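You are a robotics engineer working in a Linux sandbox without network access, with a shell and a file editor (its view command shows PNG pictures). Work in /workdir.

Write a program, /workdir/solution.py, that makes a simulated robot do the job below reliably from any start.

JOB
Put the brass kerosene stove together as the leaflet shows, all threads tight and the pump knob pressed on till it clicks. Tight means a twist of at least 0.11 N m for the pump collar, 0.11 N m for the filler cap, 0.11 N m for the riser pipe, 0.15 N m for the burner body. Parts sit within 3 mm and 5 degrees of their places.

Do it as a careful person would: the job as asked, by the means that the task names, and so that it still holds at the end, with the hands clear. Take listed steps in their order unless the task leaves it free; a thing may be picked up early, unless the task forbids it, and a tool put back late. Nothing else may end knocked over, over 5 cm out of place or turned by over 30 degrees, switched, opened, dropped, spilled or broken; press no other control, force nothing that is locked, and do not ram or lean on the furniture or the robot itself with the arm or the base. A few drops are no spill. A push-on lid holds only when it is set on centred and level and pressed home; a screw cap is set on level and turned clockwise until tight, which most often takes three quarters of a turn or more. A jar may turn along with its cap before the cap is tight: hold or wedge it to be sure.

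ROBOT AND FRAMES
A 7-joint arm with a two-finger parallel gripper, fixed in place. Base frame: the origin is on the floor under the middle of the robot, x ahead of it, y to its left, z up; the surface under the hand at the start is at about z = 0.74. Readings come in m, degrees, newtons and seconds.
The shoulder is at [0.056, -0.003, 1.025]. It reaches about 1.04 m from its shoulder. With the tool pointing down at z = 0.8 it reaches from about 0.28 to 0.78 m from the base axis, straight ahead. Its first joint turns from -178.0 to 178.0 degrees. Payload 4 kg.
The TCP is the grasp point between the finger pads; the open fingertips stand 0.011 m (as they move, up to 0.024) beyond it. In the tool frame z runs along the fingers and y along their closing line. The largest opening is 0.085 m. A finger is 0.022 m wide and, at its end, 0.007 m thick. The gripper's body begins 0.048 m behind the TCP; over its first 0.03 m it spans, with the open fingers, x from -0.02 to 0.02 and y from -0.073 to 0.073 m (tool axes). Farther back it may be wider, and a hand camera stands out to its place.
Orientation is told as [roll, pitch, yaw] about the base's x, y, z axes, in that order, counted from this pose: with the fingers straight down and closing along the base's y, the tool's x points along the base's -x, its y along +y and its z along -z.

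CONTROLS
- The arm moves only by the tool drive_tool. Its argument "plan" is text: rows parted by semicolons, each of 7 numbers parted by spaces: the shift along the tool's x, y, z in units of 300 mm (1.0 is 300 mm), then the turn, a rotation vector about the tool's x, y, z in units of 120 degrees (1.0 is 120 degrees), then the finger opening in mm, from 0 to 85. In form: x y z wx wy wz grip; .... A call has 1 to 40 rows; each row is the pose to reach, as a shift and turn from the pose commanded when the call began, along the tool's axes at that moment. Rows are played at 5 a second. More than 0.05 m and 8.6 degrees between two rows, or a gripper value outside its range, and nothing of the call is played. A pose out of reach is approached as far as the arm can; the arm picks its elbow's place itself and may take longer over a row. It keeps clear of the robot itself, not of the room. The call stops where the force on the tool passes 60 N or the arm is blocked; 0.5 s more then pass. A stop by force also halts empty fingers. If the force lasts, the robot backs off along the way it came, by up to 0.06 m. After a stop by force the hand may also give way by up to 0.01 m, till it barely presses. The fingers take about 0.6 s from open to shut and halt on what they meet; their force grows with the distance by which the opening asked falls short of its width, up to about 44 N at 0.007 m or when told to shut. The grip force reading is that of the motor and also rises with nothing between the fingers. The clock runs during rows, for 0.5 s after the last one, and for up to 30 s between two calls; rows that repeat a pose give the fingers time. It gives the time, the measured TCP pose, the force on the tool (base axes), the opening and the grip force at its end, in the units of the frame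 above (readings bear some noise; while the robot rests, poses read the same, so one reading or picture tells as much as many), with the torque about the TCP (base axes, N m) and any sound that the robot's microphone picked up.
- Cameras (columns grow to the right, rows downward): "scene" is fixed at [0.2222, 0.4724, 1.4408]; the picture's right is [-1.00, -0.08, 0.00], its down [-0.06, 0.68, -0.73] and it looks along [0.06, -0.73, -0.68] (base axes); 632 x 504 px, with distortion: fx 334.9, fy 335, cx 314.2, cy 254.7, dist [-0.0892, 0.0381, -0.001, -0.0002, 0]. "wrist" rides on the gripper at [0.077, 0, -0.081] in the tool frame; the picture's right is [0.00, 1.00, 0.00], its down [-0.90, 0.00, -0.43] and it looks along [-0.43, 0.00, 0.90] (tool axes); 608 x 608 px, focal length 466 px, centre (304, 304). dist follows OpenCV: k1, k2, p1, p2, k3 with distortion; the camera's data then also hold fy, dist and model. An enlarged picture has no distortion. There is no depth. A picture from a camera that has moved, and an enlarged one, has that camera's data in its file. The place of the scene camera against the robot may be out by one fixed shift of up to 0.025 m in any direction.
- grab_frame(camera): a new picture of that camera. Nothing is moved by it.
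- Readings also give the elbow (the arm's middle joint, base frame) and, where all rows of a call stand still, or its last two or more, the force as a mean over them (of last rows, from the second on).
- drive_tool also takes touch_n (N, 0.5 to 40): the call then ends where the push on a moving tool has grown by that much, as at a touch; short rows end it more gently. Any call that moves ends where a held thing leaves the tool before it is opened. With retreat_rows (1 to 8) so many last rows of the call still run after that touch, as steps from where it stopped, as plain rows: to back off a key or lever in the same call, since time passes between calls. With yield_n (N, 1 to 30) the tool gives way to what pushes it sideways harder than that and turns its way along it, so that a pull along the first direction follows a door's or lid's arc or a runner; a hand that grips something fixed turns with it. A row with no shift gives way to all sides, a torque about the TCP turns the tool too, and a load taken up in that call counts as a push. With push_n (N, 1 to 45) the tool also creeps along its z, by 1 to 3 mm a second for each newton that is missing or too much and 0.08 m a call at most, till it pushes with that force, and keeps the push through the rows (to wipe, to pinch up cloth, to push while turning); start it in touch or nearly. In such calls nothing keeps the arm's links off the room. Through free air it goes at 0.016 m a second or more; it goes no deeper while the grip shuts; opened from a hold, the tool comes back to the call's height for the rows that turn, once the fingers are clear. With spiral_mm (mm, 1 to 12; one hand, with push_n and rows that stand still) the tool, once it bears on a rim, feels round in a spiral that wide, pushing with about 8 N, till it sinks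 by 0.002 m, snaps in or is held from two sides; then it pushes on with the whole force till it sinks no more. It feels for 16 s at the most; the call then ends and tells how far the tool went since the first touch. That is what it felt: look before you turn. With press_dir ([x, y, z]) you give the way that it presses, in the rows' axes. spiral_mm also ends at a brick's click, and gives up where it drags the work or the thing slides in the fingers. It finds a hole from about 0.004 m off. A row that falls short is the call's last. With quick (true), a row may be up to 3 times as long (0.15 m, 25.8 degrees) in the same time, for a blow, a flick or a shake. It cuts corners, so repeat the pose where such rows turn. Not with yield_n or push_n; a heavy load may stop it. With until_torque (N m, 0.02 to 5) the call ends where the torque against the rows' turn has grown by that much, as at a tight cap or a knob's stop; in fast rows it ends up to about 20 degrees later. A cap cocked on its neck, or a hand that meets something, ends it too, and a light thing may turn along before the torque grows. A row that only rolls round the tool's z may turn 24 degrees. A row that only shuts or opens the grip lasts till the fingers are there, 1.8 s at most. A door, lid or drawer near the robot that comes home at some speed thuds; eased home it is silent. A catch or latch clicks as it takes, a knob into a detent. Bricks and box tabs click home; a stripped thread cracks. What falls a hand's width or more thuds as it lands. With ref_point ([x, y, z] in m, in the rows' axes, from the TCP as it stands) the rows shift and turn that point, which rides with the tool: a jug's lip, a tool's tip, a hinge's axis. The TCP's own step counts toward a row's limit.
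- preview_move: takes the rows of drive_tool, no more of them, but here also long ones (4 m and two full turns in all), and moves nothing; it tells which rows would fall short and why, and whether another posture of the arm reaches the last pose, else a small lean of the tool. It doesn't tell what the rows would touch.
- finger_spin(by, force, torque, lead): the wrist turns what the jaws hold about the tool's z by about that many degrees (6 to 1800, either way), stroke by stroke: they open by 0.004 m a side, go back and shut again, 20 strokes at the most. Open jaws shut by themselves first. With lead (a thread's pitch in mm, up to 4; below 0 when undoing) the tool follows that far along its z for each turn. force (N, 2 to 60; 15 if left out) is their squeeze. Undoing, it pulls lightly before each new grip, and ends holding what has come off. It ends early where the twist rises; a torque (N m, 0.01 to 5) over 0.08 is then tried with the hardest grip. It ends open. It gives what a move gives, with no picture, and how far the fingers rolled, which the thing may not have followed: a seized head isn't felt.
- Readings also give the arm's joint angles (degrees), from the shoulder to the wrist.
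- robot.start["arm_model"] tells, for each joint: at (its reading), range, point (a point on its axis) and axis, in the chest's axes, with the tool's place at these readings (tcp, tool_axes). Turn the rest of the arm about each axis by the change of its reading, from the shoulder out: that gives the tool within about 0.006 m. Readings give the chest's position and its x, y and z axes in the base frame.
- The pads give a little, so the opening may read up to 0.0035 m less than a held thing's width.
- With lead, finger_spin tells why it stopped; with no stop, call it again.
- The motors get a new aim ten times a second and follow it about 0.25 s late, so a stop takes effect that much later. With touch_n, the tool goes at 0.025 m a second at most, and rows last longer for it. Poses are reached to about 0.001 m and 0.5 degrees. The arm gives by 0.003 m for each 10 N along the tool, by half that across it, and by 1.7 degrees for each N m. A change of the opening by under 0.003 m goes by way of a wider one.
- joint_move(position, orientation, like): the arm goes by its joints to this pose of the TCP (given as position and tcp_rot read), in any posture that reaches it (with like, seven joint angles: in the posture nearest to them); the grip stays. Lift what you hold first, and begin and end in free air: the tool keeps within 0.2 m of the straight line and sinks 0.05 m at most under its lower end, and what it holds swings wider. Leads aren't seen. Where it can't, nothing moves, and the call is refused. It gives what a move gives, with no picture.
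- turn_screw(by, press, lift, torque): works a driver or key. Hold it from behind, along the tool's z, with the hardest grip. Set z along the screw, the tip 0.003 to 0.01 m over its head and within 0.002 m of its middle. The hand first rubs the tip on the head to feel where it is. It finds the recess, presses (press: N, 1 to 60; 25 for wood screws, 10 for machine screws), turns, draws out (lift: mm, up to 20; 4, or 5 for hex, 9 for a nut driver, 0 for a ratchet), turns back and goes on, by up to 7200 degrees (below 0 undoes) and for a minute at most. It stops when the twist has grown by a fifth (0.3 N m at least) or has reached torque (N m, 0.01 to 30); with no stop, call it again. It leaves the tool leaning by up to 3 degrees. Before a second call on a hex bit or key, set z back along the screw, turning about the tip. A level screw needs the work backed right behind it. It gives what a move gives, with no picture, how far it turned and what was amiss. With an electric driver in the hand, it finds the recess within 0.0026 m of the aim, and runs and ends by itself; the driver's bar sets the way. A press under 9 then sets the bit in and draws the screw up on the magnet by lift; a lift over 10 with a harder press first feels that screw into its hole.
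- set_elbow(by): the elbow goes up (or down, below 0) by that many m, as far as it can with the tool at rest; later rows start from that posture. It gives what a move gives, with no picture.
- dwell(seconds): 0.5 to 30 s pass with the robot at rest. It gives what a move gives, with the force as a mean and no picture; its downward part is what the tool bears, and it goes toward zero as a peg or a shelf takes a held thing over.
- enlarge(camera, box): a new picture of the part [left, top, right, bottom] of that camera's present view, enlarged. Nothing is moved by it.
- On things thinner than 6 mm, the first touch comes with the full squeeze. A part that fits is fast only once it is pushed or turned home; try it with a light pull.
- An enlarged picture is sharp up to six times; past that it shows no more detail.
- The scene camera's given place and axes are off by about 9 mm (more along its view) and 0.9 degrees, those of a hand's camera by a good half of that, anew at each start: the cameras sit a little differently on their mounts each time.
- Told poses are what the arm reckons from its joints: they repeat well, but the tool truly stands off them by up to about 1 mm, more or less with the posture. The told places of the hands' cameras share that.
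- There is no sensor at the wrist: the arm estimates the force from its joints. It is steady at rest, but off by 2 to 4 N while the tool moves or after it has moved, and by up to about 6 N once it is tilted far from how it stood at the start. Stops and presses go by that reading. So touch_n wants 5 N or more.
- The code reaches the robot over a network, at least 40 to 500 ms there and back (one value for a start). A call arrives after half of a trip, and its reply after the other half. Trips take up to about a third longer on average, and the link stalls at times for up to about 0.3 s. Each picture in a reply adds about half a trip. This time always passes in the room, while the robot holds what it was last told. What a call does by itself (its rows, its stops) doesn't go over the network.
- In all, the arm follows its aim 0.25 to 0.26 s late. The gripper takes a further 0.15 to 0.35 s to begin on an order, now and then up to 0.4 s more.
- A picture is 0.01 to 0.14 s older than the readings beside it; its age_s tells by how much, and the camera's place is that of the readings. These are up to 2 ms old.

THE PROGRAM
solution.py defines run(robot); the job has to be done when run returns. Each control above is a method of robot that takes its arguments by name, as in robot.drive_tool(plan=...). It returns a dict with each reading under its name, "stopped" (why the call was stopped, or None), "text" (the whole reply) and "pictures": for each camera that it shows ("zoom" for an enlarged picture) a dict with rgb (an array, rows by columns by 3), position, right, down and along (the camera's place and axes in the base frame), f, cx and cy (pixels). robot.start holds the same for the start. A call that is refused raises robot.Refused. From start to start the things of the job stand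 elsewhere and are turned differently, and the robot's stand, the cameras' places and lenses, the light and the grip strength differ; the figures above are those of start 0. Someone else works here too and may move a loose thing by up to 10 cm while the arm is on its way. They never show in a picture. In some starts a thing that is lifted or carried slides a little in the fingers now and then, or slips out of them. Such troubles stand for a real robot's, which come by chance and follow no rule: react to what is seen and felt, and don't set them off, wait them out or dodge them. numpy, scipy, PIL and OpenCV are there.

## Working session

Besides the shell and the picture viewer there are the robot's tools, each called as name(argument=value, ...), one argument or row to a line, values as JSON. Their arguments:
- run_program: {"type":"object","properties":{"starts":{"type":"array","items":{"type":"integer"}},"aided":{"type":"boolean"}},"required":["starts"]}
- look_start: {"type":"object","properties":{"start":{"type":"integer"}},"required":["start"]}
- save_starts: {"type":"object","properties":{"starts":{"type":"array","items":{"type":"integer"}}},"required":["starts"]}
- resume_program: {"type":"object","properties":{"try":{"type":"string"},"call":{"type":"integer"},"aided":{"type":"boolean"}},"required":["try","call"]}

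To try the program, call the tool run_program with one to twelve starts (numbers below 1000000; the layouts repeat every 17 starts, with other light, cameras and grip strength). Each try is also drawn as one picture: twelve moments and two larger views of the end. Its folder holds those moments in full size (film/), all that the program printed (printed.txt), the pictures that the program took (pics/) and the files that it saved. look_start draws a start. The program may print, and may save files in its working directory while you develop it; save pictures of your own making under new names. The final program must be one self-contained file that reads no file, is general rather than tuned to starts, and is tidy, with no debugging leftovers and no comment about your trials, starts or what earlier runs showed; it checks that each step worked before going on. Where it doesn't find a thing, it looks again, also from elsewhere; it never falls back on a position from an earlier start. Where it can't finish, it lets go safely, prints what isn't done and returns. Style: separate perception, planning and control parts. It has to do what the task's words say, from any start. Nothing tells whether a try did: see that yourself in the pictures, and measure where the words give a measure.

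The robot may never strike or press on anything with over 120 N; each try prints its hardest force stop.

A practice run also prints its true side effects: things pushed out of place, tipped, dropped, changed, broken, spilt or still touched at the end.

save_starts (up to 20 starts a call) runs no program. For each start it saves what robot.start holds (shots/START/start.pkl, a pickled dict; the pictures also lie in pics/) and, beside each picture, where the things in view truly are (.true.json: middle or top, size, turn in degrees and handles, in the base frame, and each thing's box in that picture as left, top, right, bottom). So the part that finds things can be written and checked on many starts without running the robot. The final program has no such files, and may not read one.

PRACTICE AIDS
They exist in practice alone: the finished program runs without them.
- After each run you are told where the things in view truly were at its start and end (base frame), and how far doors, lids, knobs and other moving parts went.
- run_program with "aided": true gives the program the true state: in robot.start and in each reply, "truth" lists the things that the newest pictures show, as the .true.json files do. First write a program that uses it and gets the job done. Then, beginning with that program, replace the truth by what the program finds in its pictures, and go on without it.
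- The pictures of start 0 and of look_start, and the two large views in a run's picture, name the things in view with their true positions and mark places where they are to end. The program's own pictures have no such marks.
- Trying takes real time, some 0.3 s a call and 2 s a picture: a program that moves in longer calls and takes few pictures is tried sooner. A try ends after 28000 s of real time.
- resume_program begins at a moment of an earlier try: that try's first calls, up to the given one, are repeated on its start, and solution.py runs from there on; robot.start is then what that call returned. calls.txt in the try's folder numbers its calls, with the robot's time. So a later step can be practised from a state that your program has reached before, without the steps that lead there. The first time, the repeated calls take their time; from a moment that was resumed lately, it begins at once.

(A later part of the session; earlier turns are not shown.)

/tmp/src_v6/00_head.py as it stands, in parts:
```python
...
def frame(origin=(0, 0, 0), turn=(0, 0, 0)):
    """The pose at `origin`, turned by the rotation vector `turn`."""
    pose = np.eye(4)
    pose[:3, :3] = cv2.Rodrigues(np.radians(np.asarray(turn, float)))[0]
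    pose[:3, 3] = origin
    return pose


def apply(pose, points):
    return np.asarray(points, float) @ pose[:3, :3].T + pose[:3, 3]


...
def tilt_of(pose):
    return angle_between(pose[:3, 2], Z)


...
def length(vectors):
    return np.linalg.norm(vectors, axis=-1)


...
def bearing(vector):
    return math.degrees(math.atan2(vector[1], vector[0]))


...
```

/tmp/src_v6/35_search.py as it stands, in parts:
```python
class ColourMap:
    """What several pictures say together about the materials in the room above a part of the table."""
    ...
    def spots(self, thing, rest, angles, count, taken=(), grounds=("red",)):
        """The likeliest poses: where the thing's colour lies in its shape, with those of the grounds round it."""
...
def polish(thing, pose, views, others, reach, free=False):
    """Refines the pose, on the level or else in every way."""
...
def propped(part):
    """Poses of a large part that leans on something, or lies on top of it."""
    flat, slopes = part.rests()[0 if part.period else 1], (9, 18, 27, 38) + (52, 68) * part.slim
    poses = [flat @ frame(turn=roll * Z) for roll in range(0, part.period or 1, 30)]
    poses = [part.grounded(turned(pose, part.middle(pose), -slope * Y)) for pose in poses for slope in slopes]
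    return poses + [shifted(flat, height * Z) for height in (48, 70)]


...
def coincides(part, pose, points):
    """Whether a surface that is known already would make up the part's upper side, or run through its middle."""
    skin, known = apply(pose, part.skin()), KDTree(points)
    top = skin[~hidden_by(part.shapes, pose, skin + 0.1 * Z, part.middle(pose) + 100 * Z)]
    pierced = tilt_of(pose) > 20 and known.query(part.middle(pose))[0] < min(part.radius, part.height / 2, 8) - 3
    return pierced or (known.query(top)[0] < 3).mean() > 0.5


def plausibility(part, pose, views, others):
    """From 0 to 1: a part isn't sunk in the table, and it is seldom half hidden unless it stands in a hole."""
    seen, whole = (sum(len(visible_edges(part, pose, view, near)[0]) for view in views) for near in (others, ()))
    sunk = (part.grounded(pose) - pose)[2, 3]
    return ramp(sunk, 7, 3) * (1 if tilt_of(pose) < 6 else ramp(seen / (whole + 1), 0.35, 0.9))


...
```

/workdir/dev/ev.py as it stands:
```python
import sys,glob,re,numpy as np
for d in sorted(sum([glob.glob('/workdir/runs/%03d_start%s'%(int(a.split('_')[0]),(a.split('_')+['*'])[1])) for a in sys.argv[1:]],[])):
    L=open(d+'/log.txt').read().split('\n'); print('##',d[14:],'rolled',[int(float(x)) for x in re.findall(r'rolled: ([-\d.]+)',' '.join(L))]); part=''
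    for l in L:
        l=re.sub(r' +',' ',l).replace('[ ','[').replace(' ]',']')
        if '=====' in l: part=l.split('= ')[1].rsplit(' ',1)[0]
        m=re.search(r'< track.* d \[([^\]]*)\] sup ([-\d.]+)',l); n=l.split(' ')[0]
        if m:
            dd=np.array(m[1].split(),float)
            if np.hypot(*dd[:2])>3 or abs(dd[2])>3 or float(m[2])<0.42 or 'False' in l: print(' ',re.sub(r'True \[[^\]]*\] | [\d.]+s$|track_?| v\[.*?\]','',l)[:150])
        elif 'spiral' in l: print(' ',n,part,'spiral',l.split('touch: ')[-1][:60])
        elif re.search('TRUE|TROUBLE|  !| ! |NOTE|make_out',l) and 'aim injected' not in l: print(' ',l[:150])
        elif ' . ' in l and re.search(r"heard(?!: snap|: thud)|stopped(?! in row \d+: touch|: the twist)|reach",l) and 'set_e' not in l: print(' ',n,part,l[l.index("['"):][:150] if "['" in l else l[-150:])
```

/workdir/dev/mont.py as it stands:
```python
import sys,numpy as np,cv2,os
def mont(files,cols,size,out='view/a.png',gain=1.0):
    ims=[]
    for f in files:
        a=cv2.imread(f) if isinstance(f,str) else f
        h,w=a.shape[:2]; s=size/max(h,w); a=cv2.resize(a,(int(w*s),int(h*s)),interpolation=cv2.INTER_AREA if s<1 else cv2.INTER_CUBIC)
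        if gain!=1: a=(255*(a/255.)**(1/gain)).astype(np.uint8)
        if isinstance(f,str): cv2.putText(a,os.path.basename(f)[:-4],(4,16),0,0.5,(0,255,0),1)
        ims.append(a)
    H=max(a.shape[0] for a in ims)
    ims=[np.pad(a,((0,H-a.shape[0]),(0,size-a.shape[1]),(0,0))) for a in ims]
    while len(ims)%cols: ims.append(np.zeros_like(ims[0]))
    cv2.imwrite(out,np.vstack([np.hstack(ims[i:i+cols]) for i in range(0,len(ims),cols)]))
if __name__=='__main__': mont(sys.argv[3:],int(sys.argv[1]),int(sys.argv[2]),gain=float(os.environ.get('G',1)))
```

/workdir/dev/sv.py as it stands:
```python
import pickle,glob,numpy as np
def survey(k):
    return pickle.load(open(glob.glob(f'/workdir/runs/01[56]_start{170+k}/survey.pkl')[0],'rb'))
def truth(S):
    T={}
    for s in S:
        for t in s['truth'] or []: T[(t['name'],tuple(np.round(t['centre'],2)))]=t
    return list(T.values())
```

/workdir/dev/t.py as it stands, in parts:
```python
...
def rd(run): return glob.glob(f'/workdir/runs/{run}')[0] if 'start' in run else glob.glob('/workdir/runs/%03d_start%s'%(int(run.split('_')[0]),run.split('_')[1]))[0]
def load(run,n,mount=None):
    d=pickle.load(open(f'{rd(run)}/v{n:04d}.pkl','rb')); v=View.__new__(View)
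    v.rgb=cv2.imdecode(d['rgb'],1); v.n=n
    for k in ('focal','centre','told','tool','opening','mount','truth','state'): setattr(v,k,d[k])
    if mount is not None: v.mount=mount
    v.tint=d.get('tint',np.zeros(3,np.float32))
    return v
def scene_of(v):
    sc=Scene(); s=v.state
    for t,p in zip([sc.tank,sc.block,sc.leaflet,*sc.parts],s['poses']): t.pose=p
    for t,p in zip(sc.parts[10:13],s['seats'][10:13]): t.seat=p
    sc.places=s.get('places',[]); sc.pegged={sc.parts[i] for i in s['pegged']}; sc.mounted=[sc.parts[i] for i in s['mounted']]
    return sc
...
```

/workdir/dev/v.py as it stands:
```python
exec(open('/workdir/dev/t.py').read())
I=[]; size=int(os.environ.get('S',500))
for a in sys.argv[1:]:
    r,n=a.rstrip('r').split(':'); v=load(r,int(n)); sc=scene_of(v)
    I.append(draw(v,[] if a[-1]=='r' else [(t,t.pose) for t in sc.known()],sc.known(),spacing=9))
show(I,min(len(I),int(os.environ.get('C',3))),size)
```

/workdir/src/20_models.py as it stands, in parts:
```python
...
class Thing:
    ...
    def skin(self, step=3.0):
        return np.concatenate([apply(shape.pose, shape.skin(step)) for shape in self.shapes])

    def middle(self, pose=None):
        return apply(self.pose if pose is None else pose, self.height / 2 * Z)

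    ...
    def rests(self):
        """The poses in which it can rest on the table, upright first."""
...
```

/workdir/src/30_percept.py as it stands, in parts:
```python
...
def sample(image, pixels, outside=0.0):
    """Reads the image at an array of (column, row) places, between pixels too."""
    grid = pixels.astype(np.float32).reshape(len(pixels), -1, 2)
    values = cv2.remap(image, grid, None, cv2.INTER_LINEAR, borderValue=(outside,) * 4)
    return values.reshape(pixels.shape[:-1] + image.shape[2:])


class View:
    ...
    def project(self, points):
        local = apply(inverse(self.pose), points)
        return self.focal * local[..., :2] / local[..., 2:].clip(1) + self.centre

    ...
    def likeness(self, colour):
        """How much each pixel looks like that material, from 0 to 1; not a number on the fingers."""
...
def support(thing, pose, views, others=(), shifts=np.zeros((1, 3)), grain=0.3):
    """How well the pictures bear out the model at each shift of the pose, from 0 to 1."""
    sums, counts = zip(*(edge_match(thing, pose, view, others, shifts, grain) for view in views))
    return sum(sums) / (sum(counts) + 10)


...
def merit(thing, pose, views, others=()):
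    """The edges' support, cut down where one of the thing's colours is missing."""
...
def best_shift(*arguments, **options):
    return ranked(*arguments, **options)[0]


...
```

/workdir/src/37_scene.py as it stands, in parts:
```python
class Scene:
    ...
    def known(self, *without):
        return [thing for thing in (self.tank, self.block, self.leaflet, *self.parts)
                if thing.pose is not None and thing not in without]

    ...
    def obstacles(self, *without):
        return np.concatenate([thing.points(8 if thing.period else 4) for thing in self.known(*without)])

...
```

run_program(
  starts=[215,216,217,218,224,230],
  aided=true,
)

```text
start 215: the program ran to its end; ended at 2314 s after 659 calls; force stops 0; side effects: none; picture: runs/036_start215/film.png
truly, at the start (base frame, m): stove tank middle [0.456, -0.128, 0.803], turned 116.0 degrees; pump rod middle [0.437, 0.107, 0.79], turned -96.0 degrees; spirit cup middle [0.37, -0.314, 0.747], turned 157.0 degrees; burner thimble middle [0.463, -0.362, 0.748], turned -133.0 degrees; flame cap middle [0.315, 0.075, 0.752], turned -163.0 degrees; wind shield middle [0.585, 0.092, 0.765], turned 177.0 degrees; stove leg middle [0.441, 0.152, 0.835], turned -96.0 degrees; stove leg middle [0.446, 0.197, 0.835], turned -96.0 degrees; stove leg middle [0.451, 0.242, 0.835], turned -96.0 degrees; pan ring middle [0.611, -0.476, 0.75], turned -3.0 degrees; filler cap middle [0.304, -0.414, 0.75], turned 28.0 degrees; riser pipe middle [0.432, 0.063, 0.809], turned -96.0 degrees; pump collar middle [0.451, -0.528, 0.748], turned -140.0 degrees; burner body middle [0.553, -0.297, 0.761], turned 13.0 degrees; pump knob middle [0.286, -0.132, 0.753], turned 175.0 degrees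; peg block middle [0.441, 0.152, 0.764], turned 84.0 degrees
truly, at the end (base frame, m): stove tank middle [0.456, -0.129, 0.803], turned 115.0 degrees; pump rod middle [0.451, -0.075, 0.853], turned -156.0 degrees; spirit cup middle [0.445, -0.134, 0.867], turned 161.0 degrees; flame cap middle [0.315, 0.075, 0.752], turned -163.0 degrees; wind shield middle [0.444, -0.134, 0.895], turned 162.0 degrees; stove leg middle [0.531, -0.095, 0.851], turned -172.0 degrees; stove leg middle [0.369, -0.079, 0.851], turned -122.0 degrees; stove leg middle [0.437, -0.227, 0.851], turned -163.0 degrees; pan ring middle [0.445, -0.143, 0.937], turned -6.0 degrees; filler cap middle [0.45, -0.13, 0.874], turned 46.0 degrees; riser pipe middle [0.445, -0.133, 0.844], turned -135.0 degrees; pump collar middle [0.451, -0.076, 0.863], turned -114.0 degrees; burner body middle [0.544, -0.164, 0.757], turned -9.0 degrees; pump knob middle [0.451, -0.075, 0.9], turned 143.0 degrees; leaflet middle [0.807, -0.068, 0.873], turned -86.0 degrees; peg block middle [0.441, 0.152, 0.764], turned 84.0 degrees
Trouble with the filler cap: injected.
Trouble with the filler cap: the hand can't get at the filler cap.
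Trouble with the filler cap: the hand can't get at the filler cap.
Trouble with the filler cap: the hand can't get at the filler cap.
Trouble with the filler cap: the hand can't get at the filler cap.
Trouble with the filler cap: the hand can't get at the filler cap.
Trouble with the filler cap: the hand can't get at the filler cap.
Trouble with the filler cap: the hand can't get at the filler cap.
Trouble with the pump collar: injected.
Trouble with the burner body: injected.
Trouble with the burner body: the hand can't get at the burner body.
Trouble with the burner body: the hand can't get at the burner body.
Trouble with the burner body: the hand can't get at the burner body.
Trouble with the burner body: the hand can't get at the burner body.
Trouble with the burner body: the hand can't get at the burner body.
Trouble with the burner body: the hand can't get at the burner body.
Trouble with the burner body: the hand can't get at the burner body.
Trouble with the wind shield: injected.
Trouble with the pump knob: the fingers missed the pump knob.
Trouble with the pump knob: injected.
Trouble with the stove leg: injected.
Trouble with the pan ring: injected.
Not put on: filler cap, burner body, burner thimble, flame cap.

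start 216: the program ran to its end; ended at 1424 s after 431 calls; force stops 0; side effects: none; picture: runs/036_start216/film.png
truly, at the start (base frame, m): stove tank middle [0.483, -0.287, 0.803], turned 0.0 degrees; pump rod middle [0.51, -0.079, 0.79], turned -124.0 degrees; spirit cup middle [0.315, -0.258, 0.747], turned 90.0 degrees; burner thimble middle [0.327, -0.48, 0.748], turned -106.0 degrees; flame cap middle [0.295, -0.107, 0.752], turned 61.0 degrees; wind shield middle [0.391, -0.065, 0.765], turned 126.0 degrees; stove leg middle [0.536, -0.041, 0.835], turned -124.0 degrees; stove leg middle [0.561, -0.004, 0.835], turned -124.0 degrees; stove leg middle [0.586, 0.033, 0.835], turned -124.0 degrees; pan ring middle [0.612, -0.599, 0.75], turned -117.0 degrees; filler cap middle [0.381, -0.422, 0.75], turned 115.0 degrees; riser pipe middle [0.485, -0.116, 0.809], turned -124.0 degrees; pump collar middle [0.547, -0.433, 0.748], turned 125.0 degrees; burner body middle [0.402, -0.682, 0.761], turned 9.0 degrees; pump knob middle [0.42, -0.506, 0.753], turned -46.0 degrees; peg block middle [0.536, -0.041, 0.764], turned 56.0 degrees
truly, at the end (base frame, m): stove tank middle [0.483, -0.288, 0.803], turned 0.0 degrees; spirit cup middle [0.315, -0.258, 0.747], turned 90.0 degrees; burner thimble middle [0.328, -0.484, 0.748], turned -105.0 degrees; flame cap middle [0.295, -0.107, 0.752], turned 61.0 degrees; wind shield middle [0.391, -0.065, 0.765], turned 126.0 degrees; stove leg middle [0.483, -0.37, 0.851], turned -160.0 degrees; stove leg middle [0.565, -0.229, 0.851], turned -140.0 degrees; stove leg middle [0.402, -0.229, 0.851], turned -136.0 degrees; pan ring middle [0.474, -0.272, 0.937], turned -120.0 degrees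; filler cap middle [0.433, -0.305, 0.826], turned 127.0 degrees; riser pipe middle [0.469, -0.162, 0.752], turned -158.0 degrees; pump collar middle [0.534, -0.305, 0.863], turned 145.0 degrees; burner body middle [0.402, -0.682, 0.761], turned 9.0 degrees; pump knob middle [0.534, -0.306, 0.9], turned -10.0 degrees; leaflet middle [0.765, -0.217, 0.873], turned -98.0 degrees; peg block middle [0.536, -0.041, 0.764], turned 56.0 degrees
Trouble with the riser pipe: injected.
Trouble with the riser pipe: the hand can't get at the riser pipe.
Trouble with the riser pipe: the hand can't get at the riser pipe.
Trouble with the riser pipe: the hand can't get at the riser pipe.
Trouble with the riser pipe: the hand can't get at the riser pipe.
Trouble with the riser pipe: the hand can't get at the riser pipe.
Trouble with the riser pipe: the hand can't get at the riser pipe.
Trouble with the riser pipe: the hand can't get at the riser pipe.
Trouble with the pump collar: injected.
Trouble with the pump knob: injected.
Trouble with the stove leg: injected.
Not put on: riser pipe, spirit cup, burner body, burner thimble, flame cap, wind shield.

start 217: the program ran to its end; ended at 1409 s after 470 calls; force stops 0; side effects: none; picture: runs/036_start217/film.png
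truly, at the start (base frame, m): stove tank middle [0.555, 0.426, 0.803], turned -139.0 degrees; spirit cup middle [0.586, 0.236, 0.747], turned 16.0 degrees; burner thimble middle [0.494, 0.26, 0.748], turned 56.0 degrees; flame cap middle [0.461, 0.579, 0.752], turned -4.0 degrees; wind shield middle [0.351, 0.37, 0.765], turned 68.0 degrees; stove leg middle [0.341, 0.566, 0.835], turned -53.0 degrees; stove leg middle [0.314, 0.602, 0.835], turned -53.0 degrees; stove leg middle [0.287, 0.638, 0.835], turned -53.0 degrees; pan ring middle [0.788, 0.193, 0.75], turned -38.0 degrees; filler cap middle [0.686, 0.297, 0.75], turned 41.0 degrees; riser pipe middle [0.395, 0.494, 0.809], turned -53.0 degrees; pump collar middle [0.422, 0.319, 0.748], turned 31.0 degrees; burner body middle [0.627, 0.025, 0.761], turned 92.0 degrees; pump knob middle [0.558, 0.083, 0.753], turned 66.0 degrees
truly, at the end (base frame, m): stove tank middle [0.555, 0.426, 0.803], turned -139.0 degrees; spirit cup middle [0.562, 0.417, 0.867], turned -27.0 degrees; flame cap middle [0.562, 0.417, 0.908], turned -23.0 degrees; wind shield middle [0.562, 0.418, 0.895], turned 58.0 degrees; stove leg middle [0.5, 0.487, 0.851], turned -63.0 degrees; stove leg middle [0.532, 0.328, 0.851], turned -73.0 degrees; stove leg middle [0.654, 0.435, 0.851], turned -89.0 degrees; pan ring middle [0.559, 0.407, 0.937], turned -19.0 degrees; filler cap middle [0.581, 0.472, 0.826], turned 51.0 degrees; riser pipe middle [0.562, 0.417, 0.844], turned -174.0 degrees; pump collar middle [0.505, 0.406, 0.863], turned 119.0 degrees; burner body middle [0.562, 0.417, 0.885], turned 113.0 degrees; pump knob middle [0.505, 0.406, 0.9], turned 98.0 degrees; leaflet middle [0.608, 0.685, 0.873], turned -47.0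 degrees; peg block middle [0.341, 0.566, 0.764], turned 127.0 degrees
Trouble with the riser pipe: injected.
Trouble with the pump collar: injected.
Trouble with the spirit cup: injected.
Trouble with the pump knob: injected.
Trouble with the stove leg: injected.
The stove is put together.

start 218: the program ran to its end; ended at 1288 s after 479 calls; force stops 0; side effects: none; picture: runs/036_start218/film.png
truly, at the start (base frame, m): stove tank middle [0.496, 0.223, 0.803], turned 141.0 degrees; pump rod middle [0.405, 0.446, 0.79], turned -57.0 degrees; spirit cup middle [0.731, 0.271, 0.747], turned -152.0 degrees; burner thimble middle [0.652, -0.046, 0.748], turned 124.0 degrees; flame cap middle [0.363, 0.303, 0.752], turned 91.0 degrees; wind shield middle [0.285, 0.391, 0.765], turned -144.0 degrees; stove leg middle [0.381, 0.483, 0.835], turned -57.0 degrees; stove leg middle [0.357, 0.521, 0.835], turned -57.0 degrees; pan ring middle [0.871, 0.119, 0.75], turned 160.0 degrees; riser pipe middle [0.43, 0.408, 0.809], turned -57.0 degrees; pump collar middle [0.623, 0.295, 0.748], turned 172.0 degrees; burner body middle [0.698, -0.091, 0.761], turned -58.0 degrees; pump knob middle [0.531, 0.049, 0.753], turned 0.0 degrees; peg block middle [0.381, 0.483, 0.764], turned 123.0 degrees
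truly, at the end (base frame, m): stove tank middle [0.496, 0.223, 0.803], turned 141.0 degrees; spirit cup middle [0.489, 0.214, 0.867], turned -120.0 degrees; flame cap middle [0.489, 0.214, 0.908], turned -4.0 degrees; wind shield middle [0.488, 0.214, 0.895], turned -174.0 degrees; stove leg middle [0.548, 0.287, 0.851], turned -89.0 degrees; stove leg middle [0.396, 0.228, 0.851], turned 107.0 degrees; stove leg middle [0.523, 0.126, 0.851], turned -109.0 degrees; pan ring middle [0.494, 0.222, 0.937], turned 142.0 degrees; filler cap middle [0.546, 0.205, 0.826], turned -97.0 degrees; pump collar middle [0.623, 0.295, 0.748], turned 172.0 degrees; burner body middle [0.489, 0.214, 0.885], turned -40.0 degrees; pump knob middle [0.531, 0.049, 0.753], turned 0.0 degrees; leaflet middle [0.662, 0.554, 0.873], turned -46.0 degrees; peg block middle [0.381, 0.483, 0.764], turned 123.0 degrees
Trouble with the riser pipe: injected.
Trouble with the pump rod: injected.
Trouble with the pump rod: the pump rod isn't to be seen.
Trouble with the flame cap: injected.
Trouble with the stove leg: injected.
Not put on: pump rod, pump collar, pump knob.

start 224: the program ran to its end; ended at 1574 s after 584 calls; force stops 0; side effects: stove inner on the floor; stove leg on the floor; picture: runs/036_start224/film.png
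truly, at the start (base frame, m): stove tank middle [0.504, -0.101, 0.803], turned 39.0 degrees; pump rod middle [0.475, 0.141, 0.79], turned -96.0 degrees; spirit cup middle [0.419, -0.284, 0.747], turned -80.0 degrees; burner thimble middle [0.316, -0.185, 0.748], turned 3.0 degrees; flame cap middle [0.556, 0.185, 0.752], turned 128.0 degrees; wind shield middle [0.38, 0.273, 0.765], turned -85.0 degrees; stove leg middle [0.479, 0.185, 0.835], turned -96.0 degrees; stove leg middle [0.484, 0.23, 0.835], turned -96.0 degrees; stove leg middle [0.489, 0.275, 0.835], turned -96.0 degrees; pan ring middle [0.644, -0.427, 0.75], turned 163.0 degrees; filler cap middle [0.34, -0.333, 0.75], turned 55.0 degrees; riser pipe middle [0.47, 0.096, 0.809], turned -96.0 degrees; pump collar middle [0.42, -0.371, 0.748], turned 126.0 degrees; burner body middle [0.346, -0.435, 0.761], turned 173.0 degrees; pump knob middle [0.28, -0.034, 0.753], turned -12.0 degrees
truly, at the end (base frame, m): stove tank middle [0.505, -0.101, 0.803], turned 39.0 degrees; spirit cup middle [0.498, -0.093, 0.867], turned -67.0 degrees; burner thimble middle [0.462, 0.354, 0.008], turned -134.0 degrees; flame cap middle [0.499, -0.093, 0.908], turned 96.0 degrees; wind shield middle [0.498, -0.093, 0.895], turned -135.0 degrees; stove leg middle [0.557, -0.165, 0.851], turned -141.0 degrees; stove leg middle [0.222, 0.609, 0.005], turned -14.0 degrees; stove leg middle [0.405, -0.107, 0.851], turned 24.0 degrees; pan ring middle [0.644, -0.427, 0.75], turned 163.0 degrees; filler cap middle [0.477, -0.146, 0.826], turned 88.0 degrees; riser pipe middle [0.498, -0.092, 0.844], turned -131.0 degrees; pump collar middle [0.555, -0.083, 0.863], turned 166.0 degrees; burner body middle [0.498,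 -0.092, 0.885], turned -167.0 degrees; pump knob middle [0.556, -0.084, 0.9], turned -14.0 degrees; peg block middle [0.479, 0.185, 0.764], turned 84.0 degrees; leaflet middle [0.775, 0.046, 0.873], turned -84.0 degrees
Trouble with the filler cap: it slipped from the fingers.
Trouble with the spirit cup: injected.
Trouble with the burner body: injected.
Trouble with the burner thimble: injected.
Trouble with the burner thimble: the burner thimble isn't to be seen.
Trouble with the stove leg: injected.
Trouble with the stove leg: the stove leg isn't to be seen.
Trouble with the stove leg: injected.
Not put on: burner thimble, stove leg, pan ring.

start 230: the program ran to its end; ended at 1607 s after 533 calls; force stops 0; side effects: none; picture: runs/036_start230/film.png
truly, at the start (base frame, m): stove tank middle [0.33, -0.191, 0.803], turned 93.0 degrees; pump rod middle [0.399, 0.025, 0.79], turned -87.0 degrees; spirit cup middle [0.364, -0.363, 0.747], turned 2.0 degrees; burner thimble middle [0.511, -0.177, 0.748], turned 44.0 degrees; flame cap middle [0.488, 0.134, 0.752], turned -135.0 degrees; wind shield middle [0.255, 0.079, 0.765], turned 165.0 degrees; stove leg middle [0.397, 0.07, 0.835], turned -87.0 degrees; stove leg middle [0.395, 0.115, 0.835], turned -87.0 degrees; stove leg middle [0.393, 0.16, 0.835], turned -87.0 degrees; pan ring middle [0.575, -0.493, 0.75], turned -143.0 degrees; filler cap middle [0.289, -0.572, 0.75], turned -106.0 degrees; riser pipe middle [0.4, -0.02, 0.809], turned -87.0 degrees; pump collar middle [0.291, -0.379, 0.748], turned 13.0 degrees; burner body middle [0.226, -0.412, 0.761], turned 167.0 degrees; pump knob middle [0.355, -0.502, 0.753], turned 132.0 degrees; peg block middle [0.397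, 0.07, 0.764], turned 93.0 degrees
truly, at the end (base frame, m): stove tank middle [0.33, -0.191, 0.803], turned 93.0 degrees; spirit cup middle [0.318, -0.192, 0.867], turned -16.0 degrees; flame cap middle [0.319, -0.191, 0.908], turned 170.0 degrees; wind shield middle [0.319, -0.191, 0.895], turned 111.0 degrees; stove leg middle [0.412, -0.187, 0.851], turned -56.0 degrees; stove leg middle [0.267, -0.112, 0.851], turned -128.0 degrees; stove leg middle [0.275, -0.275, 0.851], turned -52.0 degrees; pan ring middle [0.313, -0.183, 0.937], turned -147.0 degrees; filler cap middle [0.349, -0.24, 0.826], turned -70.0 degrees; riser pipe middle [0.318, -0.191, 0.844], turned -96.0 degrees; pump collar middle [0.345, -0.14, 0.863], turned 48.0 degrees; burner body middle [0.318, -0.191, 0.885], turned 175.0 degrees; pump knob middle [0.345, -0.139, 0.9], turned -136.0 degrees; peg block middle [0.397, 0.07, 0.764], turned 93.0 degrees
Trouble with the flame cap: injected.
Trouble with the wind shield: injected.
Trouble with the stove leg: injected.
Trouble with the stove leg: injected.
The stove is put together.
```

```bash
cd /workdir; python3 dev/ev.py 36 2>&1 | cut -c1-150 | awk '{k=$0; sub(/^ *[0-9]+ /,"",k); k=substr(k,1,22); c[k]++; if(c[k]<=3||/^##/) print; if(/^##/) delete c}' | grep -v "refused joint\|TROUBLE in aim injected"
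```

```text
## 036_start215 rolled [940, 119, 940, 119]
  45 TRUE MOVE filler cap [0.304, -0.414, 0.8] [0.375, -0.311, 0.754] yaw 28.0 39.0 tilt 0
  45 NOTE injected drop filler cap
  64 < make_out filler cap 0.00 [446. -73. 802.] err [71.2 238.3 47.5] tilt 17.0/0 [60, 62, 64]
  71 < make_out filler cap 0.87 [374. -311. 754.] err [-0.8 -0.1 0.2] tilt 0.2/0 [67, 69, 71]
  75 TROUBLE in approach the hand can't get at the filler cap
  84 < make_out filler cap 0.86 [374. -311. 754.] err [-0.7 0.1 0.3] tilt 0.1/0 [80, 82, 84]
  88 TROUBLE in approach the hand can't get at the filler cap
  101 TROUBLE in approach the hand can't get at the filler cap
  155 NOTE GAVE UP filler cap
  156 NOTE [([0.375, -0.311, 0.754], 0)]
  208 TRUE MOVE pump collar [0.451, -0.528, 0.798] [0.464, -0.525, 0.748] yaw -140.0 -152.0 tilt 0
  208 NOTE injected drop pump collar
  226 < make_out pump collar 0.88 [464. -524. 748.] err [-0.5 0.9 0.] tilt 0.0/0 [222, 224, 226]
  278 TRUE MOVE burner body [0.553, -0.298, 0.812] [0.54, -0.17, 0.757] yaw 13.0 -8.0 tilt 64
  278 NOTE injected drop burner body
  279 TRUE MOVE burner body [0.54, -0.17, 0.757] [0.544, -0.164, 0.757] yaw -8.0 -9.0 tilt 63
  296 < make_out burner body 0.50 [543. -163. 757.] err [-1.3 0.7 -0.1] tilt 62.8/63 [292, 294, 296]
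  308 < make_out burner body 0.54 [543. -163. 757.] err [-1.2 0.7 0.1] tilt 62.6/63 [304, 306, 308]
  320 < make_out burner body 0.53 [543. -163. 757.] err [-1. 0.7 0.1] tilt 62.6/63 [316, 318, 320]
  372 NOTE GAVE UP burner body
  373 NOTE [([0.544, -0.164, 0.757], 63)]
  383 TRUE MOVE wind shield [0.585, 0.093, 0.815] [0.512, 0.0, 0.765] yaw 177.0 174.0 tilt 0
  383 NOTE injected drop wind shield
  401 < make_out wind shield 0.71 [511. -0. 765.] err [-1. -0.2 -0.] tilt 0.0/0 [397, 399, 401]
  430 TRUE MOVE pump knob [0.286, -0.132, 0.753] [0.273, -0.212, 0.753] yaw 175.0 175.0 tilt 0
  432 TROUBLE in grasp the fingers missed the pump knob
  441 < make_out pump knob 0.00 [274. -130. 750.] err [1.5 82.1 -2.5] tilt 30.1/0 [437, 439, 441]
  455 < make_out pump knob 0.80 [272. -212. 754.] err [-0.8 0.3 0.5] tilt 0.0/0 [451, 453, 455]
  467 TRUE MOVE pump knob [0.273, -0.212, 0.803] [0.299, -0.191, 0.753] yaw 175.0 169.0 tilt 0
  467 NOTE injected drop pump knob
  484 < make_out pump knob 0.83 [298. -191. 753.] err [-0.9 0.2 0.5] tilt 0.0/0 [480, 482, 484]
  516 NOTE injected drop stove leg
  536 < make_out stove leg 0.56 [508. -52. 781.] err [-0.4 -0.1 0.1] tilt 65.2/65 [532, 534, 536]
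  573 < held stove leg d [-5.8 1.8 -6.] sup 0.45 err [-5.7 2.2 -5.9] tilt 0.3/0
  579 stove leg spiral [-0.0028, -0.0011, -0.0007]']
  581 stove leg spiral [-0.0025, -0.0013, -0.0006]']
  587 < seated stove leg d [6.7 -0.3 6.6] sup 0.70 err [-0.9 0.6 -0.] tilt 0.2/0
  617 TRUE MOVE pan ring [0.61, -0.476, 0.8] [0.472, -0.281, 0.817] yaw -4.0 46.0 tilt 62
  617 NOTE injected drop pan ring
  618 TRUE MOVE pan ring [0.472, -0.281, 0.817] [0.489, -0.322, 0.75] yaw 46.0 64.0 tilt 0
  618 TRUE MOVE burner thimble [0.463, -0.362, 0.748] [0.455, -0.446, 0.748] yaw -133.0 -157.0 tilt 0
  633 < make_out pan ring 0.84 [479. -317. 750.] err [-10.8 14.6 0.] tilt 0.0/0 [629, 631, 633]
  650 < held pan ring d [-0.1 0.3 -3.5] sup 0.69 err [-7.6 15.8 -0.8] tilt 2.3/2
  654 pan ring spiral [-0.0003, 0.0036, -0.0132]', 'stopped in row 5: it sank and 
## 036_start216 rolled [930, 143, 910, 143]
  70 TRUE MOVE riser pipe [0.486, -0.117, 0.868] [0.469, -0.162, 0.752] yaw -123.0 -158.0 tilt 89
  70 NOTE injected drop riser pipe
  89 < make_out riser pipe 0.57 [469. -162. 752.] err [0.3 -0.4 -0.2] tilt 88.5/89 [85, 87, 89]
  93 TROUBLE in approach the hand can't get at the riser pipe
  101 < make_out riser pipe 0.58 [469. -163. 752.] err [0. -0.7 -0.4] tilt 88.8/89 [97, 99, 101]
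  105 TROUBLE in approach the hand can't get at the riser pipe
  113 < make_out riser pipe 0.58 [469. -163. 752.] err [0. -0.6 -0.4] tilt 88.9/89 [109, 111, 113]
  117 TROUBLE in approach the hand can't get at the riser pipe
  166 NOTE GAVE UP riser pipe
  167 NOTE [([0.469, -0.162, 0.752], 89)]
  196 TRUE MOVE pump collar [0.546, -0.433, 0.798] [0.533, -0.399, 0.748] yaw 125.0 134.0 tilt 0
  196 NOTE injected drop pump collar
  215 < make_out pump collar 0.88 [533. -400. 748.] err [0.3 -0.7 0.] tilt 0.0/0 [211, 213, 215]
  252 TRUE MOVE pump knob [0.421, -0.506, 0.803] [0.479, -0.393, 0.753] yaw -46.0 -27.0 tilt 0
  252 NOTE injected drop pump knob
  271 < make_out pump knob 0.82 [479. -393. 754.] err [0.2 -0.2 0.5] tilt 0.0/0 [267, 269, 271]
  349 NOTE injected drop stove leg
  365 < make_out stove leg 0.58 [600. -154. 745.] err [-0.2 -0.6 -0.2] tilt 90.0/90 [363, 365]
  392 < make_out stove leg 0.55 [338. -385. 745.] err [0.8 -1. -0.2] tilt 90.0/90 [388, 390, 392]
## 036_start217 rolled [880, 193, 900, 171, 900, 143, 890, 193]
  67 TRUE MOVE riser pipe [0.395, 0.494, 0.869] [0.437, 0.469, 0.772] yaw -53.0 -79.0 tilt 1
  67 NOTE injected drop riser pipe
  84 < make_out riser pipe 0.84 [438. 470. 772.] err [0.9 0.8 -0.5] tilt 0.0/0 [80, 82, 84]
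  139 TRUE MOVE pump collar [0.421, 0.32, 0.799] [0.467, 0.325, 0.755] yaw 32.0 108.0 tilt 29
  139 NOTE injected drop pump collar
  140 TRUE MOVE pump collar [0.467, 0.325, 0.755] [0.476, 0.331, 0.748] yaw 108.0 107.0 tilt 0
  157 < make_out pump collar 0.89 [476. 331. 748.] err [0.4 0.2 0.] tilt 0.0/0 [153, 155, 157]
  191 TRUE MOVE spirit cup [0.586, 0.237, 0.797] [0.599, 0.285, 0.747] yaw 16.0 22.0 tilt 0
  191 NOTE injected drop spirit cup
  208 < make_out spirit cup 0.70 [599. 285. 748.] err [0.5 -0.1 0.5] tilt 0.0/0 [204, 206, 208]
  305 wind shield spiral [-0.0004, -0.0003, -0.0005]']
  318 TRUE MOVE pump knob [0.558, 0.084, 0.804] [0.545, 0.143, 0.753] yaw 66.0 73.0 tilt 0
  318 NOTE injected drop pump knob
  335 < make_out pump knob 0.67 [545. 143. 754.] err [0.4 -0.1 0.5] tilt 0.0/0 [331, 333, 335]
  352 < held pump knob d [0.3 0.9 -3.3] sup 0.80 err [0.7 0.3 -0.4] tilt 0.3/0
  386 NOTE injected drop stove leg
  404 < make_out stove leg 0.56 [315. 284. 745.] err [0.5 0.2 -0.2] tilt 90.0/90 [400, 402, 404]
## 036_start218 rolled [920, 164, 960, 95, 930, 143]
  70 NOTE injected drop riser pipe
  71 TRUE MOVE riser pipe [0.495, 0.176, 0.845] [0.463, 0.037, 0.752] yaw -106.0 -174.0 tilt 88
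  81 < make_out riser pipe 0.11 [488. 218. 827.] err [25.2 182.3 75.] tilt 162.5/88 [76, 78, 81]
  96 < make_out riser pipe 0.62 [463. 35. 751.] err [0.1 -0.8 -0.8] tilt 87.7/88 [92, 94, 96]
  120 riser pipe spiral [0.0021, 0.0038, -0.0016]']
  134 TRUE MOVE pump rod [0.406, 0.445, 0.86] [0.368, 0.421, 0.776] yaw -57.0 -50.0 tilt 130
  134 NOTE injected drop pump rod
  144 < make_out pump rod 0.00 [402. 444. 747.] err [31.9 22.9 -25.9] tilt 92.0/136 [140, 142, 144]
  169 < make_out pump rod 0.00 [607. 465. 787.] err [237.4 44.1 13.7] tilt 95.6/136 [165, 167, 169]
  175 < make_out pump rod 0.00 [659. 411. 759.] err [288.9 -9.8 -14.1] tilt 60.0/136 [171, 173, 175]
  204 TROUBLE in search the pump rod isn't to be seen
  204 NOTE GAVE UP pump rod
  205 NOTE [([0.37, 0.421, 0.773], 136)]
  276 TRUE MOVE wind shield [0.285, 0.391, 0.765] [0.283, 0.396, 0.765] yaw -144.0 -145.0 tilt 0
  276 TRUE MOVE flame cap [0.363, 0.303, 0.802] [0.275, 0.329, 0.757] yaw 91.0 -174.0 tilt 149
  276 NOTE injected drop flame cap
  277 TRUE MOVE flame cap [0.275, 0.329, 0.757] [0.268, 0.319, 0.752] yaw -174.0 172.0 tilt 180
  286 < make_out flame cap 0.00 [490. 213. 892.] err [221.8 -105.9 140.4] tilt 28.5/180 [282, 284, 286]
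  302 < make_out flame cap 0.61 [269. 319. 751.] err [0.5 -0.5 -0.5] tilt 179.6/180 [297, 299, 302]
  322 TRUE MOVE flame cap [0.64, -0.045, 0.792] [0.641, -0.045, 0.757] yaw 170.0 170.0 tilt 90
  332 < make_out flame cap 0.70 [638. -44. 757.] err [-0.1 -0.4 0.] tilt 88.6/89 [327, 329, 332]
  354 <  wind shield d [-1.4 4.8 0.] sup 0.71 err [1.1 -0.1 0.] tilt 0.0/0
  398 NOTE injected drop stove leg
  415 < make_out stove leg 0.62 [327. 410. 745.] err [0.6 -0.3 -0.2] tilt 90.0/90 [411, 413, 415]
  471 < held pan ring d [2.6 -0.1 -7.7] sup 0.63 err [-13.5 -7.4 3.1] tilt 3.7/9
  477 < seated pan ring d [-1.1 0. 3.3] sup 0.72 err [1.3 -1.5 0.] tilt 0.0/0
## 036_start224 rolled [930, 165, 930, 143, 920, 164, 900, 193]
  43 TRUE MOVE filler cap [0.34, -0.332, 0.75] [0.332, -0.327, 0.75] yaw 55.0 54.0 tilt 0
  43 filler cap ['stopped in row 6: the held thing left the tool']
  43 TROUBLE in grasp it slipped from the fingers
  53 < make_out filler cap 0.89 [333. -327. 750.] err [0.6 -0.2 -0.2] tilt 0.0/0 [49, 51, 53]
  156 TRUE MOVE spirit cup [0.42, -0.283, 0.797] [0.436, -0.262, 0.747] yaw -81.0 -89.0 tilt 0
  156 NOTE injected drop spirit cup
  174 < make_out spirit cup 0.61 [437. -262. 748.] err [0.6 -0.1 0.5] tilt 0.0/0 [170, 172, 174]
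  205 TRUE MOVE burner body [0.347, -0.435, 0.811] [0.496, -0.415, 0.759] yaw 173.0 -145.0 tilt 64
  205 NOTE injected drop burner body
  224 < make_out burner body 0.50 [499. -416. 757.] err [1.1 -0.1 -0.5] tilt 62.5/63 [220, 222, 224]
  244 burner body spiral [-0.0005, 0.0007, -0.0064]', 'stopped in row 5: it sank and 
  262 TRUE MOVE burner thimble [0.316, -0.185, 0.798] [0.456, 0.31, 0.026] yaw 3.0 135.0 tilt 32
  262 NOTE injected drop burner thimble
  263 TRUE MOVE burner thimble [0.456, 0.31, 0.026] [0.462, 0.354, 0.008] yaw 135.0 -134.0 tilt 180
  285 < make_out burner thimble 0.00 [795. -196. 752.] err [332.8 -550.3 743.6] tilt 90.2/180 [285]
  312 < make_out burner thimble 0.00 [840. 282. 749.] err [378.4 -72.4 741.2] tilt 90.9/180 [312]
  320 < make_out burner thimble 0.00 [439. -661. 745.] err [-22.9 -1015.4 736.9] tilt 88.0/180 [315, 318, 320]
  326 TROUBLE in search the burner thimble isn't to be seen
  326 NOTE GAVE UP burner thimble
  327 NOTE [([0.462, 0.354, 0.008], 180)]
  328 burner thimble ['out of reach, approached as far as the arm can: row 11 (row 11: joint 4 at its end (1 is at the shoulder); short by 0.008 m and
  356 < held wind shield d [0.5 0.8 -6.2] sup 0.62 err [0.7 0.9 0.3] tilt 0.4/0
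  411 NOTE injected drop stove leg
  422 < make_out stove leg 0.00 [488. 231. 819.] err [-1.1 -44.4 -15.6] tilt 174.6/0 [417, 419, 422]
  436 < make_out stove leg 0.07 [691. -39. 759.] err [133.6 126.1 -92.] tilt 99.7/0 [432, 434, 436]
  442 < make_out stove leg 0.00 [681. -27. 765.] err [123.8 138.1 -85.9] tilt 111.0/0 [438, 440, 442]
  518 TROUBLE in search the stove leg isn't to be seen
  518 NOTE GAVE UP stove leg
  519 NOTE [([0.557, -0.165, 0.851], 0), ([0.222, 0.609, 0.005], 90), ([0.489, 0.275, 0.835], 0)]
  530 NOTE injected drop stove leg
  578 < seated stove leg False [405.9 -106. 762.7] d [0. 0. 0.] sup 0.17 err [1.5 1.1 0.7] tilt 0.4/0
## 036_start230 rolled [940, 120, 960, 113, 960, 119, 960, 119]
  165 TRUE MOVE burner thimble [0.511, -0.177, 0.748] [0.497, -0.219, 0.748] yaw 44.0 40.0 tilt 0
  166 TRUE MOVE burner thimble [0.497, -0.219, 0.748] [0.486, -0.255, 0.748] yaw 40.0 40.0 tilt 0
  167 <  burner thimble False [511.2 -175.8 740.] d [0. 0. 0.] sup 0.00 err [25.2 79.2 0.] tilt 0.0/0
  185 < make_out burner thimble 0.78 [487. -254. 748.] err [0.8 1.1 0.] tilt 0.0/0 [181, 183, 185]
  214 NOTE injected drop flame cap
  231 < make_out flame cap 0.78 [397. -21. 799.] err [-0.2 0.9 -0.9] tilt 0.2/0 [227, 229, 231]
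  266 TRUE MOVE wind shield [0.254, 0.079, 0.815] [0.268, -0.005, 0.765] yaw 165.0 146.0 tilt 0
  266 NOTE injected drop wind shield
  283 < make_out wind shield 0.71 [268. -4. 765.] err [0.2 0.7 0.] tilt 0.0/0 [279, 281, 283]
  307 wind shield spiral [-0.0002, -0.0005, -0.004]', 'stopped in row 5: it sank and 
  336 NOTE injected drop stove leg
  359 < make_out stove leg 0.52 [293. 59. 768.] err [0.1 1.2 -0.3] tilt 107.2/107 [352, 355, 359]
  387 < make_out stove leg 0.54 [267. -443. 745.] err [1.2 0.9 -0.2] tilt 90.0/90 [383, 385, 387]
  437 NOTE injected drop stove leg
  459 < make_out stove leg 0.54 [223. -3. 745.] err [0.1 0.8 -0.2] tilt 90.0/90 [453, 457, 459]
  508 < seated stove leg False [276. -273.7 762.6] d [0. 0. 0.] sup 0.44 err [1. 1. 0.6] tilt 0.1/0
```

```bash
cd /workdir && export OMP_NUM_THREADS=1; ls runs/036_start218/v01[45]*.pkl | tr '\n' ' '; S=400 C=4 timeout 100 python3 dev/v.py 36_215:82 36_215:306 36_216:99 36_218:142r 36_218:146r 36_218:148r 36_215:573r 36_218:471
```

```text
runs/036_start218/v0140.pkl runs/036_start218/v0142.pkl runs/036_start218/v0144.pkl runs/036_start218/v0147.pkl runs/036_start218/v0149.pkl runs/036_start218/v0152.pkl runs/036_start218/v0154.pkl runs/036_start218/v0156.pkl runs/036_start218/v0159.pkl Traceback (most recent call last):
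  File "/workdir/dev/v.py", line 4, in <module>
    r,n=a.rstrip('r').split(':'); v=load(r,int(n)); sc=scene_of(v)
                                    ~~~~^^^^^^^^^^
  File "<string>", line 40, in load
FileNotFoundError: [Errno 2] No such file or directory: '/workdir/runs/036_start218/v0146.pkl'
```

View /workdir/view/a.png

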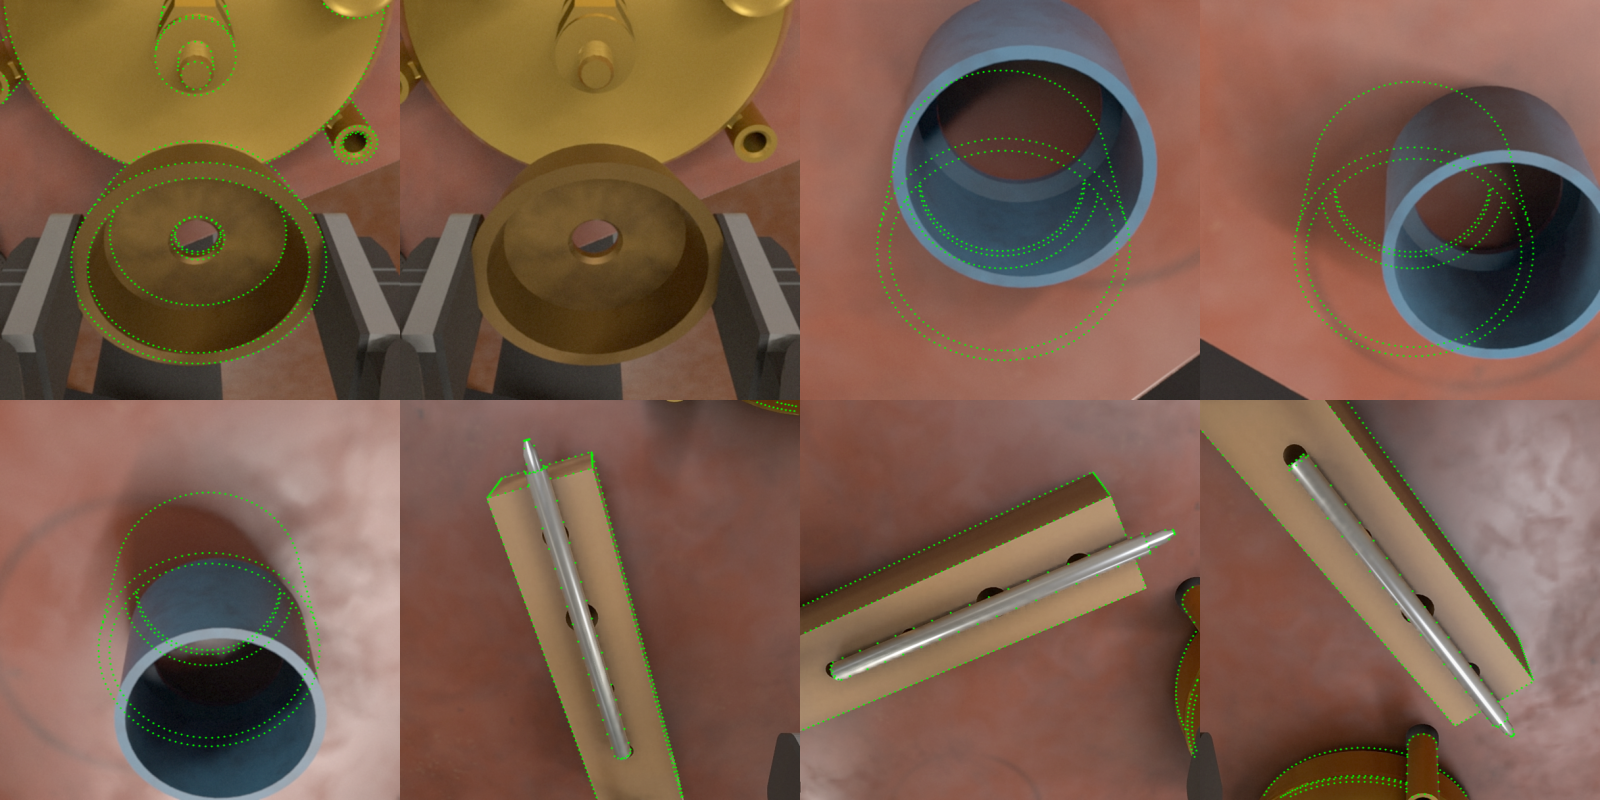

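```bash
cd /workdir && export OMP_NUM_THREADS=1; python3 - <<'E'
s=open('/workdir/dev/v.py').read().replace("v=load(r,int(n))","n=next(k for k in range(int(n),9999) if os.path.exists(f'{rd(r)}/v{k:04d}.pkl')); v=load(r,n)")
open('/workdir/dev/v.py','w').write(s)
E
S=400 C=4 timeout 100 python3 dev/v.py 36_215:82 36_215:306 36_216:99 36_218:142r 36_218:147r 36_218:149r 36_215:573r 36_218:471
```

```text
(no output)
```

View /workdir/view/a.png

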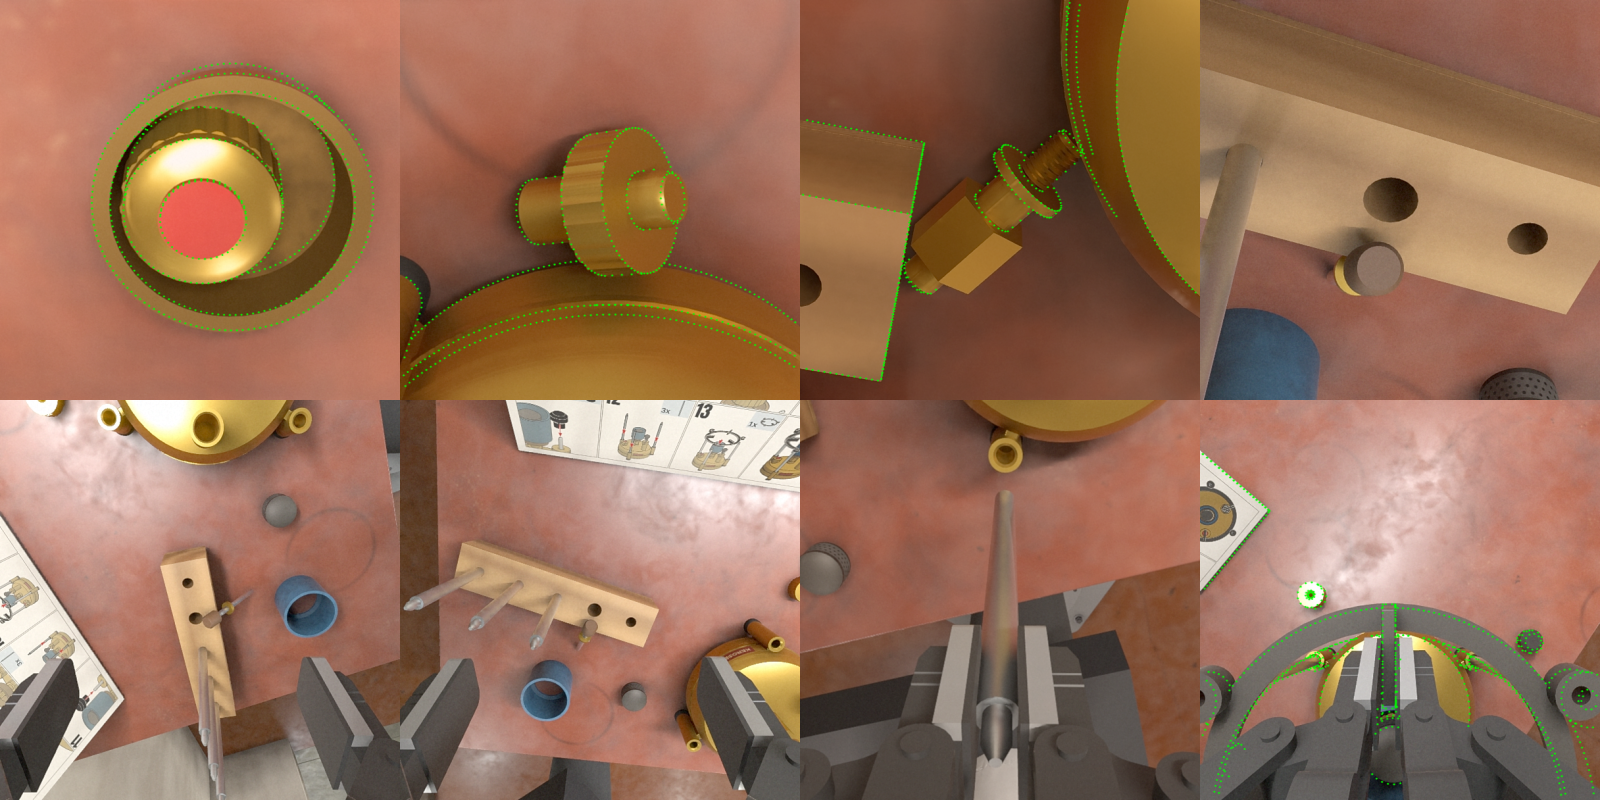

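```bash
cd /workdir && export OMP_NUM_THREADS=1; grep -h "make_out pump rod\|drop pump rod\|rod isn't to" runs/0{27,28,32,34,36}*/log.txt | cut -c1-120 | head -30; cat > dev/r1.py <<'E'
exec(open('/workdir/dev/t.py').read())
V=[load('36_218',n) for n in (147,149,152)]; sc=scene_of(V[-1]); p=sc.rod; O=sc.known(p)
c=np.array([370,421,773.])
P=[frame(c,h*Z)@frame(turn=136*Y)@frame(-p.height/2*Z) for h in range(0,360,3)]
T=polish(p,best_shift(p,P,V,4,1,O,(X,Y,Z)),V,O,2,True); print(p.middle(T),tilt_of(T),bearing(T[:3,2]),support(p,T,V,O),merit(p,T,V,O),plausibility(p,T,V,O),coincides(p,T,sc.obstacles(p)))
for sh in p.shapes:
    print(sh.colour,[np.nanmean(sample(v.likeness(sh.colour),v.project(apply(T,sh.skin(2))))).round(2) for v in V])
cm=ColourMap(V,(402,444),300)
for rest in p.rests()+propped(p):
    S=list(cm.spots(p,rest,range(0,360,5),10,[sc.leaflet],("red","brass","wood")))
    print(round(tilt_of(rest)),round(p.middle(rest)[2]),[(i,(p.middle(s)-c).round(),round(bearing(s[:3,2]))) for i,s in enumerate(S) if length((p.middle(s)-c)[:2])<35],len(S))
E
timeout 200 python3 dev/r1.py
```

```text
134 NOTE injected drop pump rod
175 TROUBLE in search the pump rod isn't to be seen
175 TROUBLE in recover the pump rod isn't to be seen
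182 NOTE injected drop pump rod
201  < make_out pump rod 0.68 [450. 358. 832.] err [-0.2  0.6 -0.2] tilt 0.0/0 [197, 199, 201]
143 NOTE injected drop pump rod
154  < make_out pump rod 0.56 [399.  24. 790.] err [ 0.5 -1.  -0.3] tilt 0.3/0 [149, 151, 154]
150  < make_out pump rod 0.58 [422. 379. 790.]  [145, 147, 150]
134 NOTE injected drop pump rod
144  < make_out pump rod 0.00 [402. 444. 747.] err [ 31.9  22.9 -25.9] tilt 92.0/136 [140, 142, 144]
169  < make_out pump rod 0.00 [607. 465. 787.] err [237.4  44.1  13.7] tilt 95.6/136 [165, 167, 169]
175  < make_out pump rod 0.00 [659. 411. 759.] err [288.9  -9.8 -14.1] tilt 60.0/136 [171, 173, 175]
181  < make_out pump rod 0.00 [582. 453. 747.] err [211.9  32.2 -25.9] tilt 92.0/136 [177, 179, 181]
204 TROUBLE in search the pump rod isn't to be seen
[370.42 421.04 773.28] 136.2732714960461 -147.27300979660293 [0.49] 0.3412413660957017 1.0 False
steel [np.float32(0.16), np.float32(0.0), np.float32(0.33)]
brass [np.float32(0.67), np.float32(0.35), np.float32(0.72)]
leather [np.float32(1.0), np.float32(1.0), np.float32(1.0)]
0 784 [] 10
92 747 [] 10
180 784 [] 10
83 753 [] 10
74 759 [] 10
65 765 [] 10
54 771 [] 10
40 778 [] 10
24 783 [] 10
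92 795 [] 10
92 817 [] 10
```

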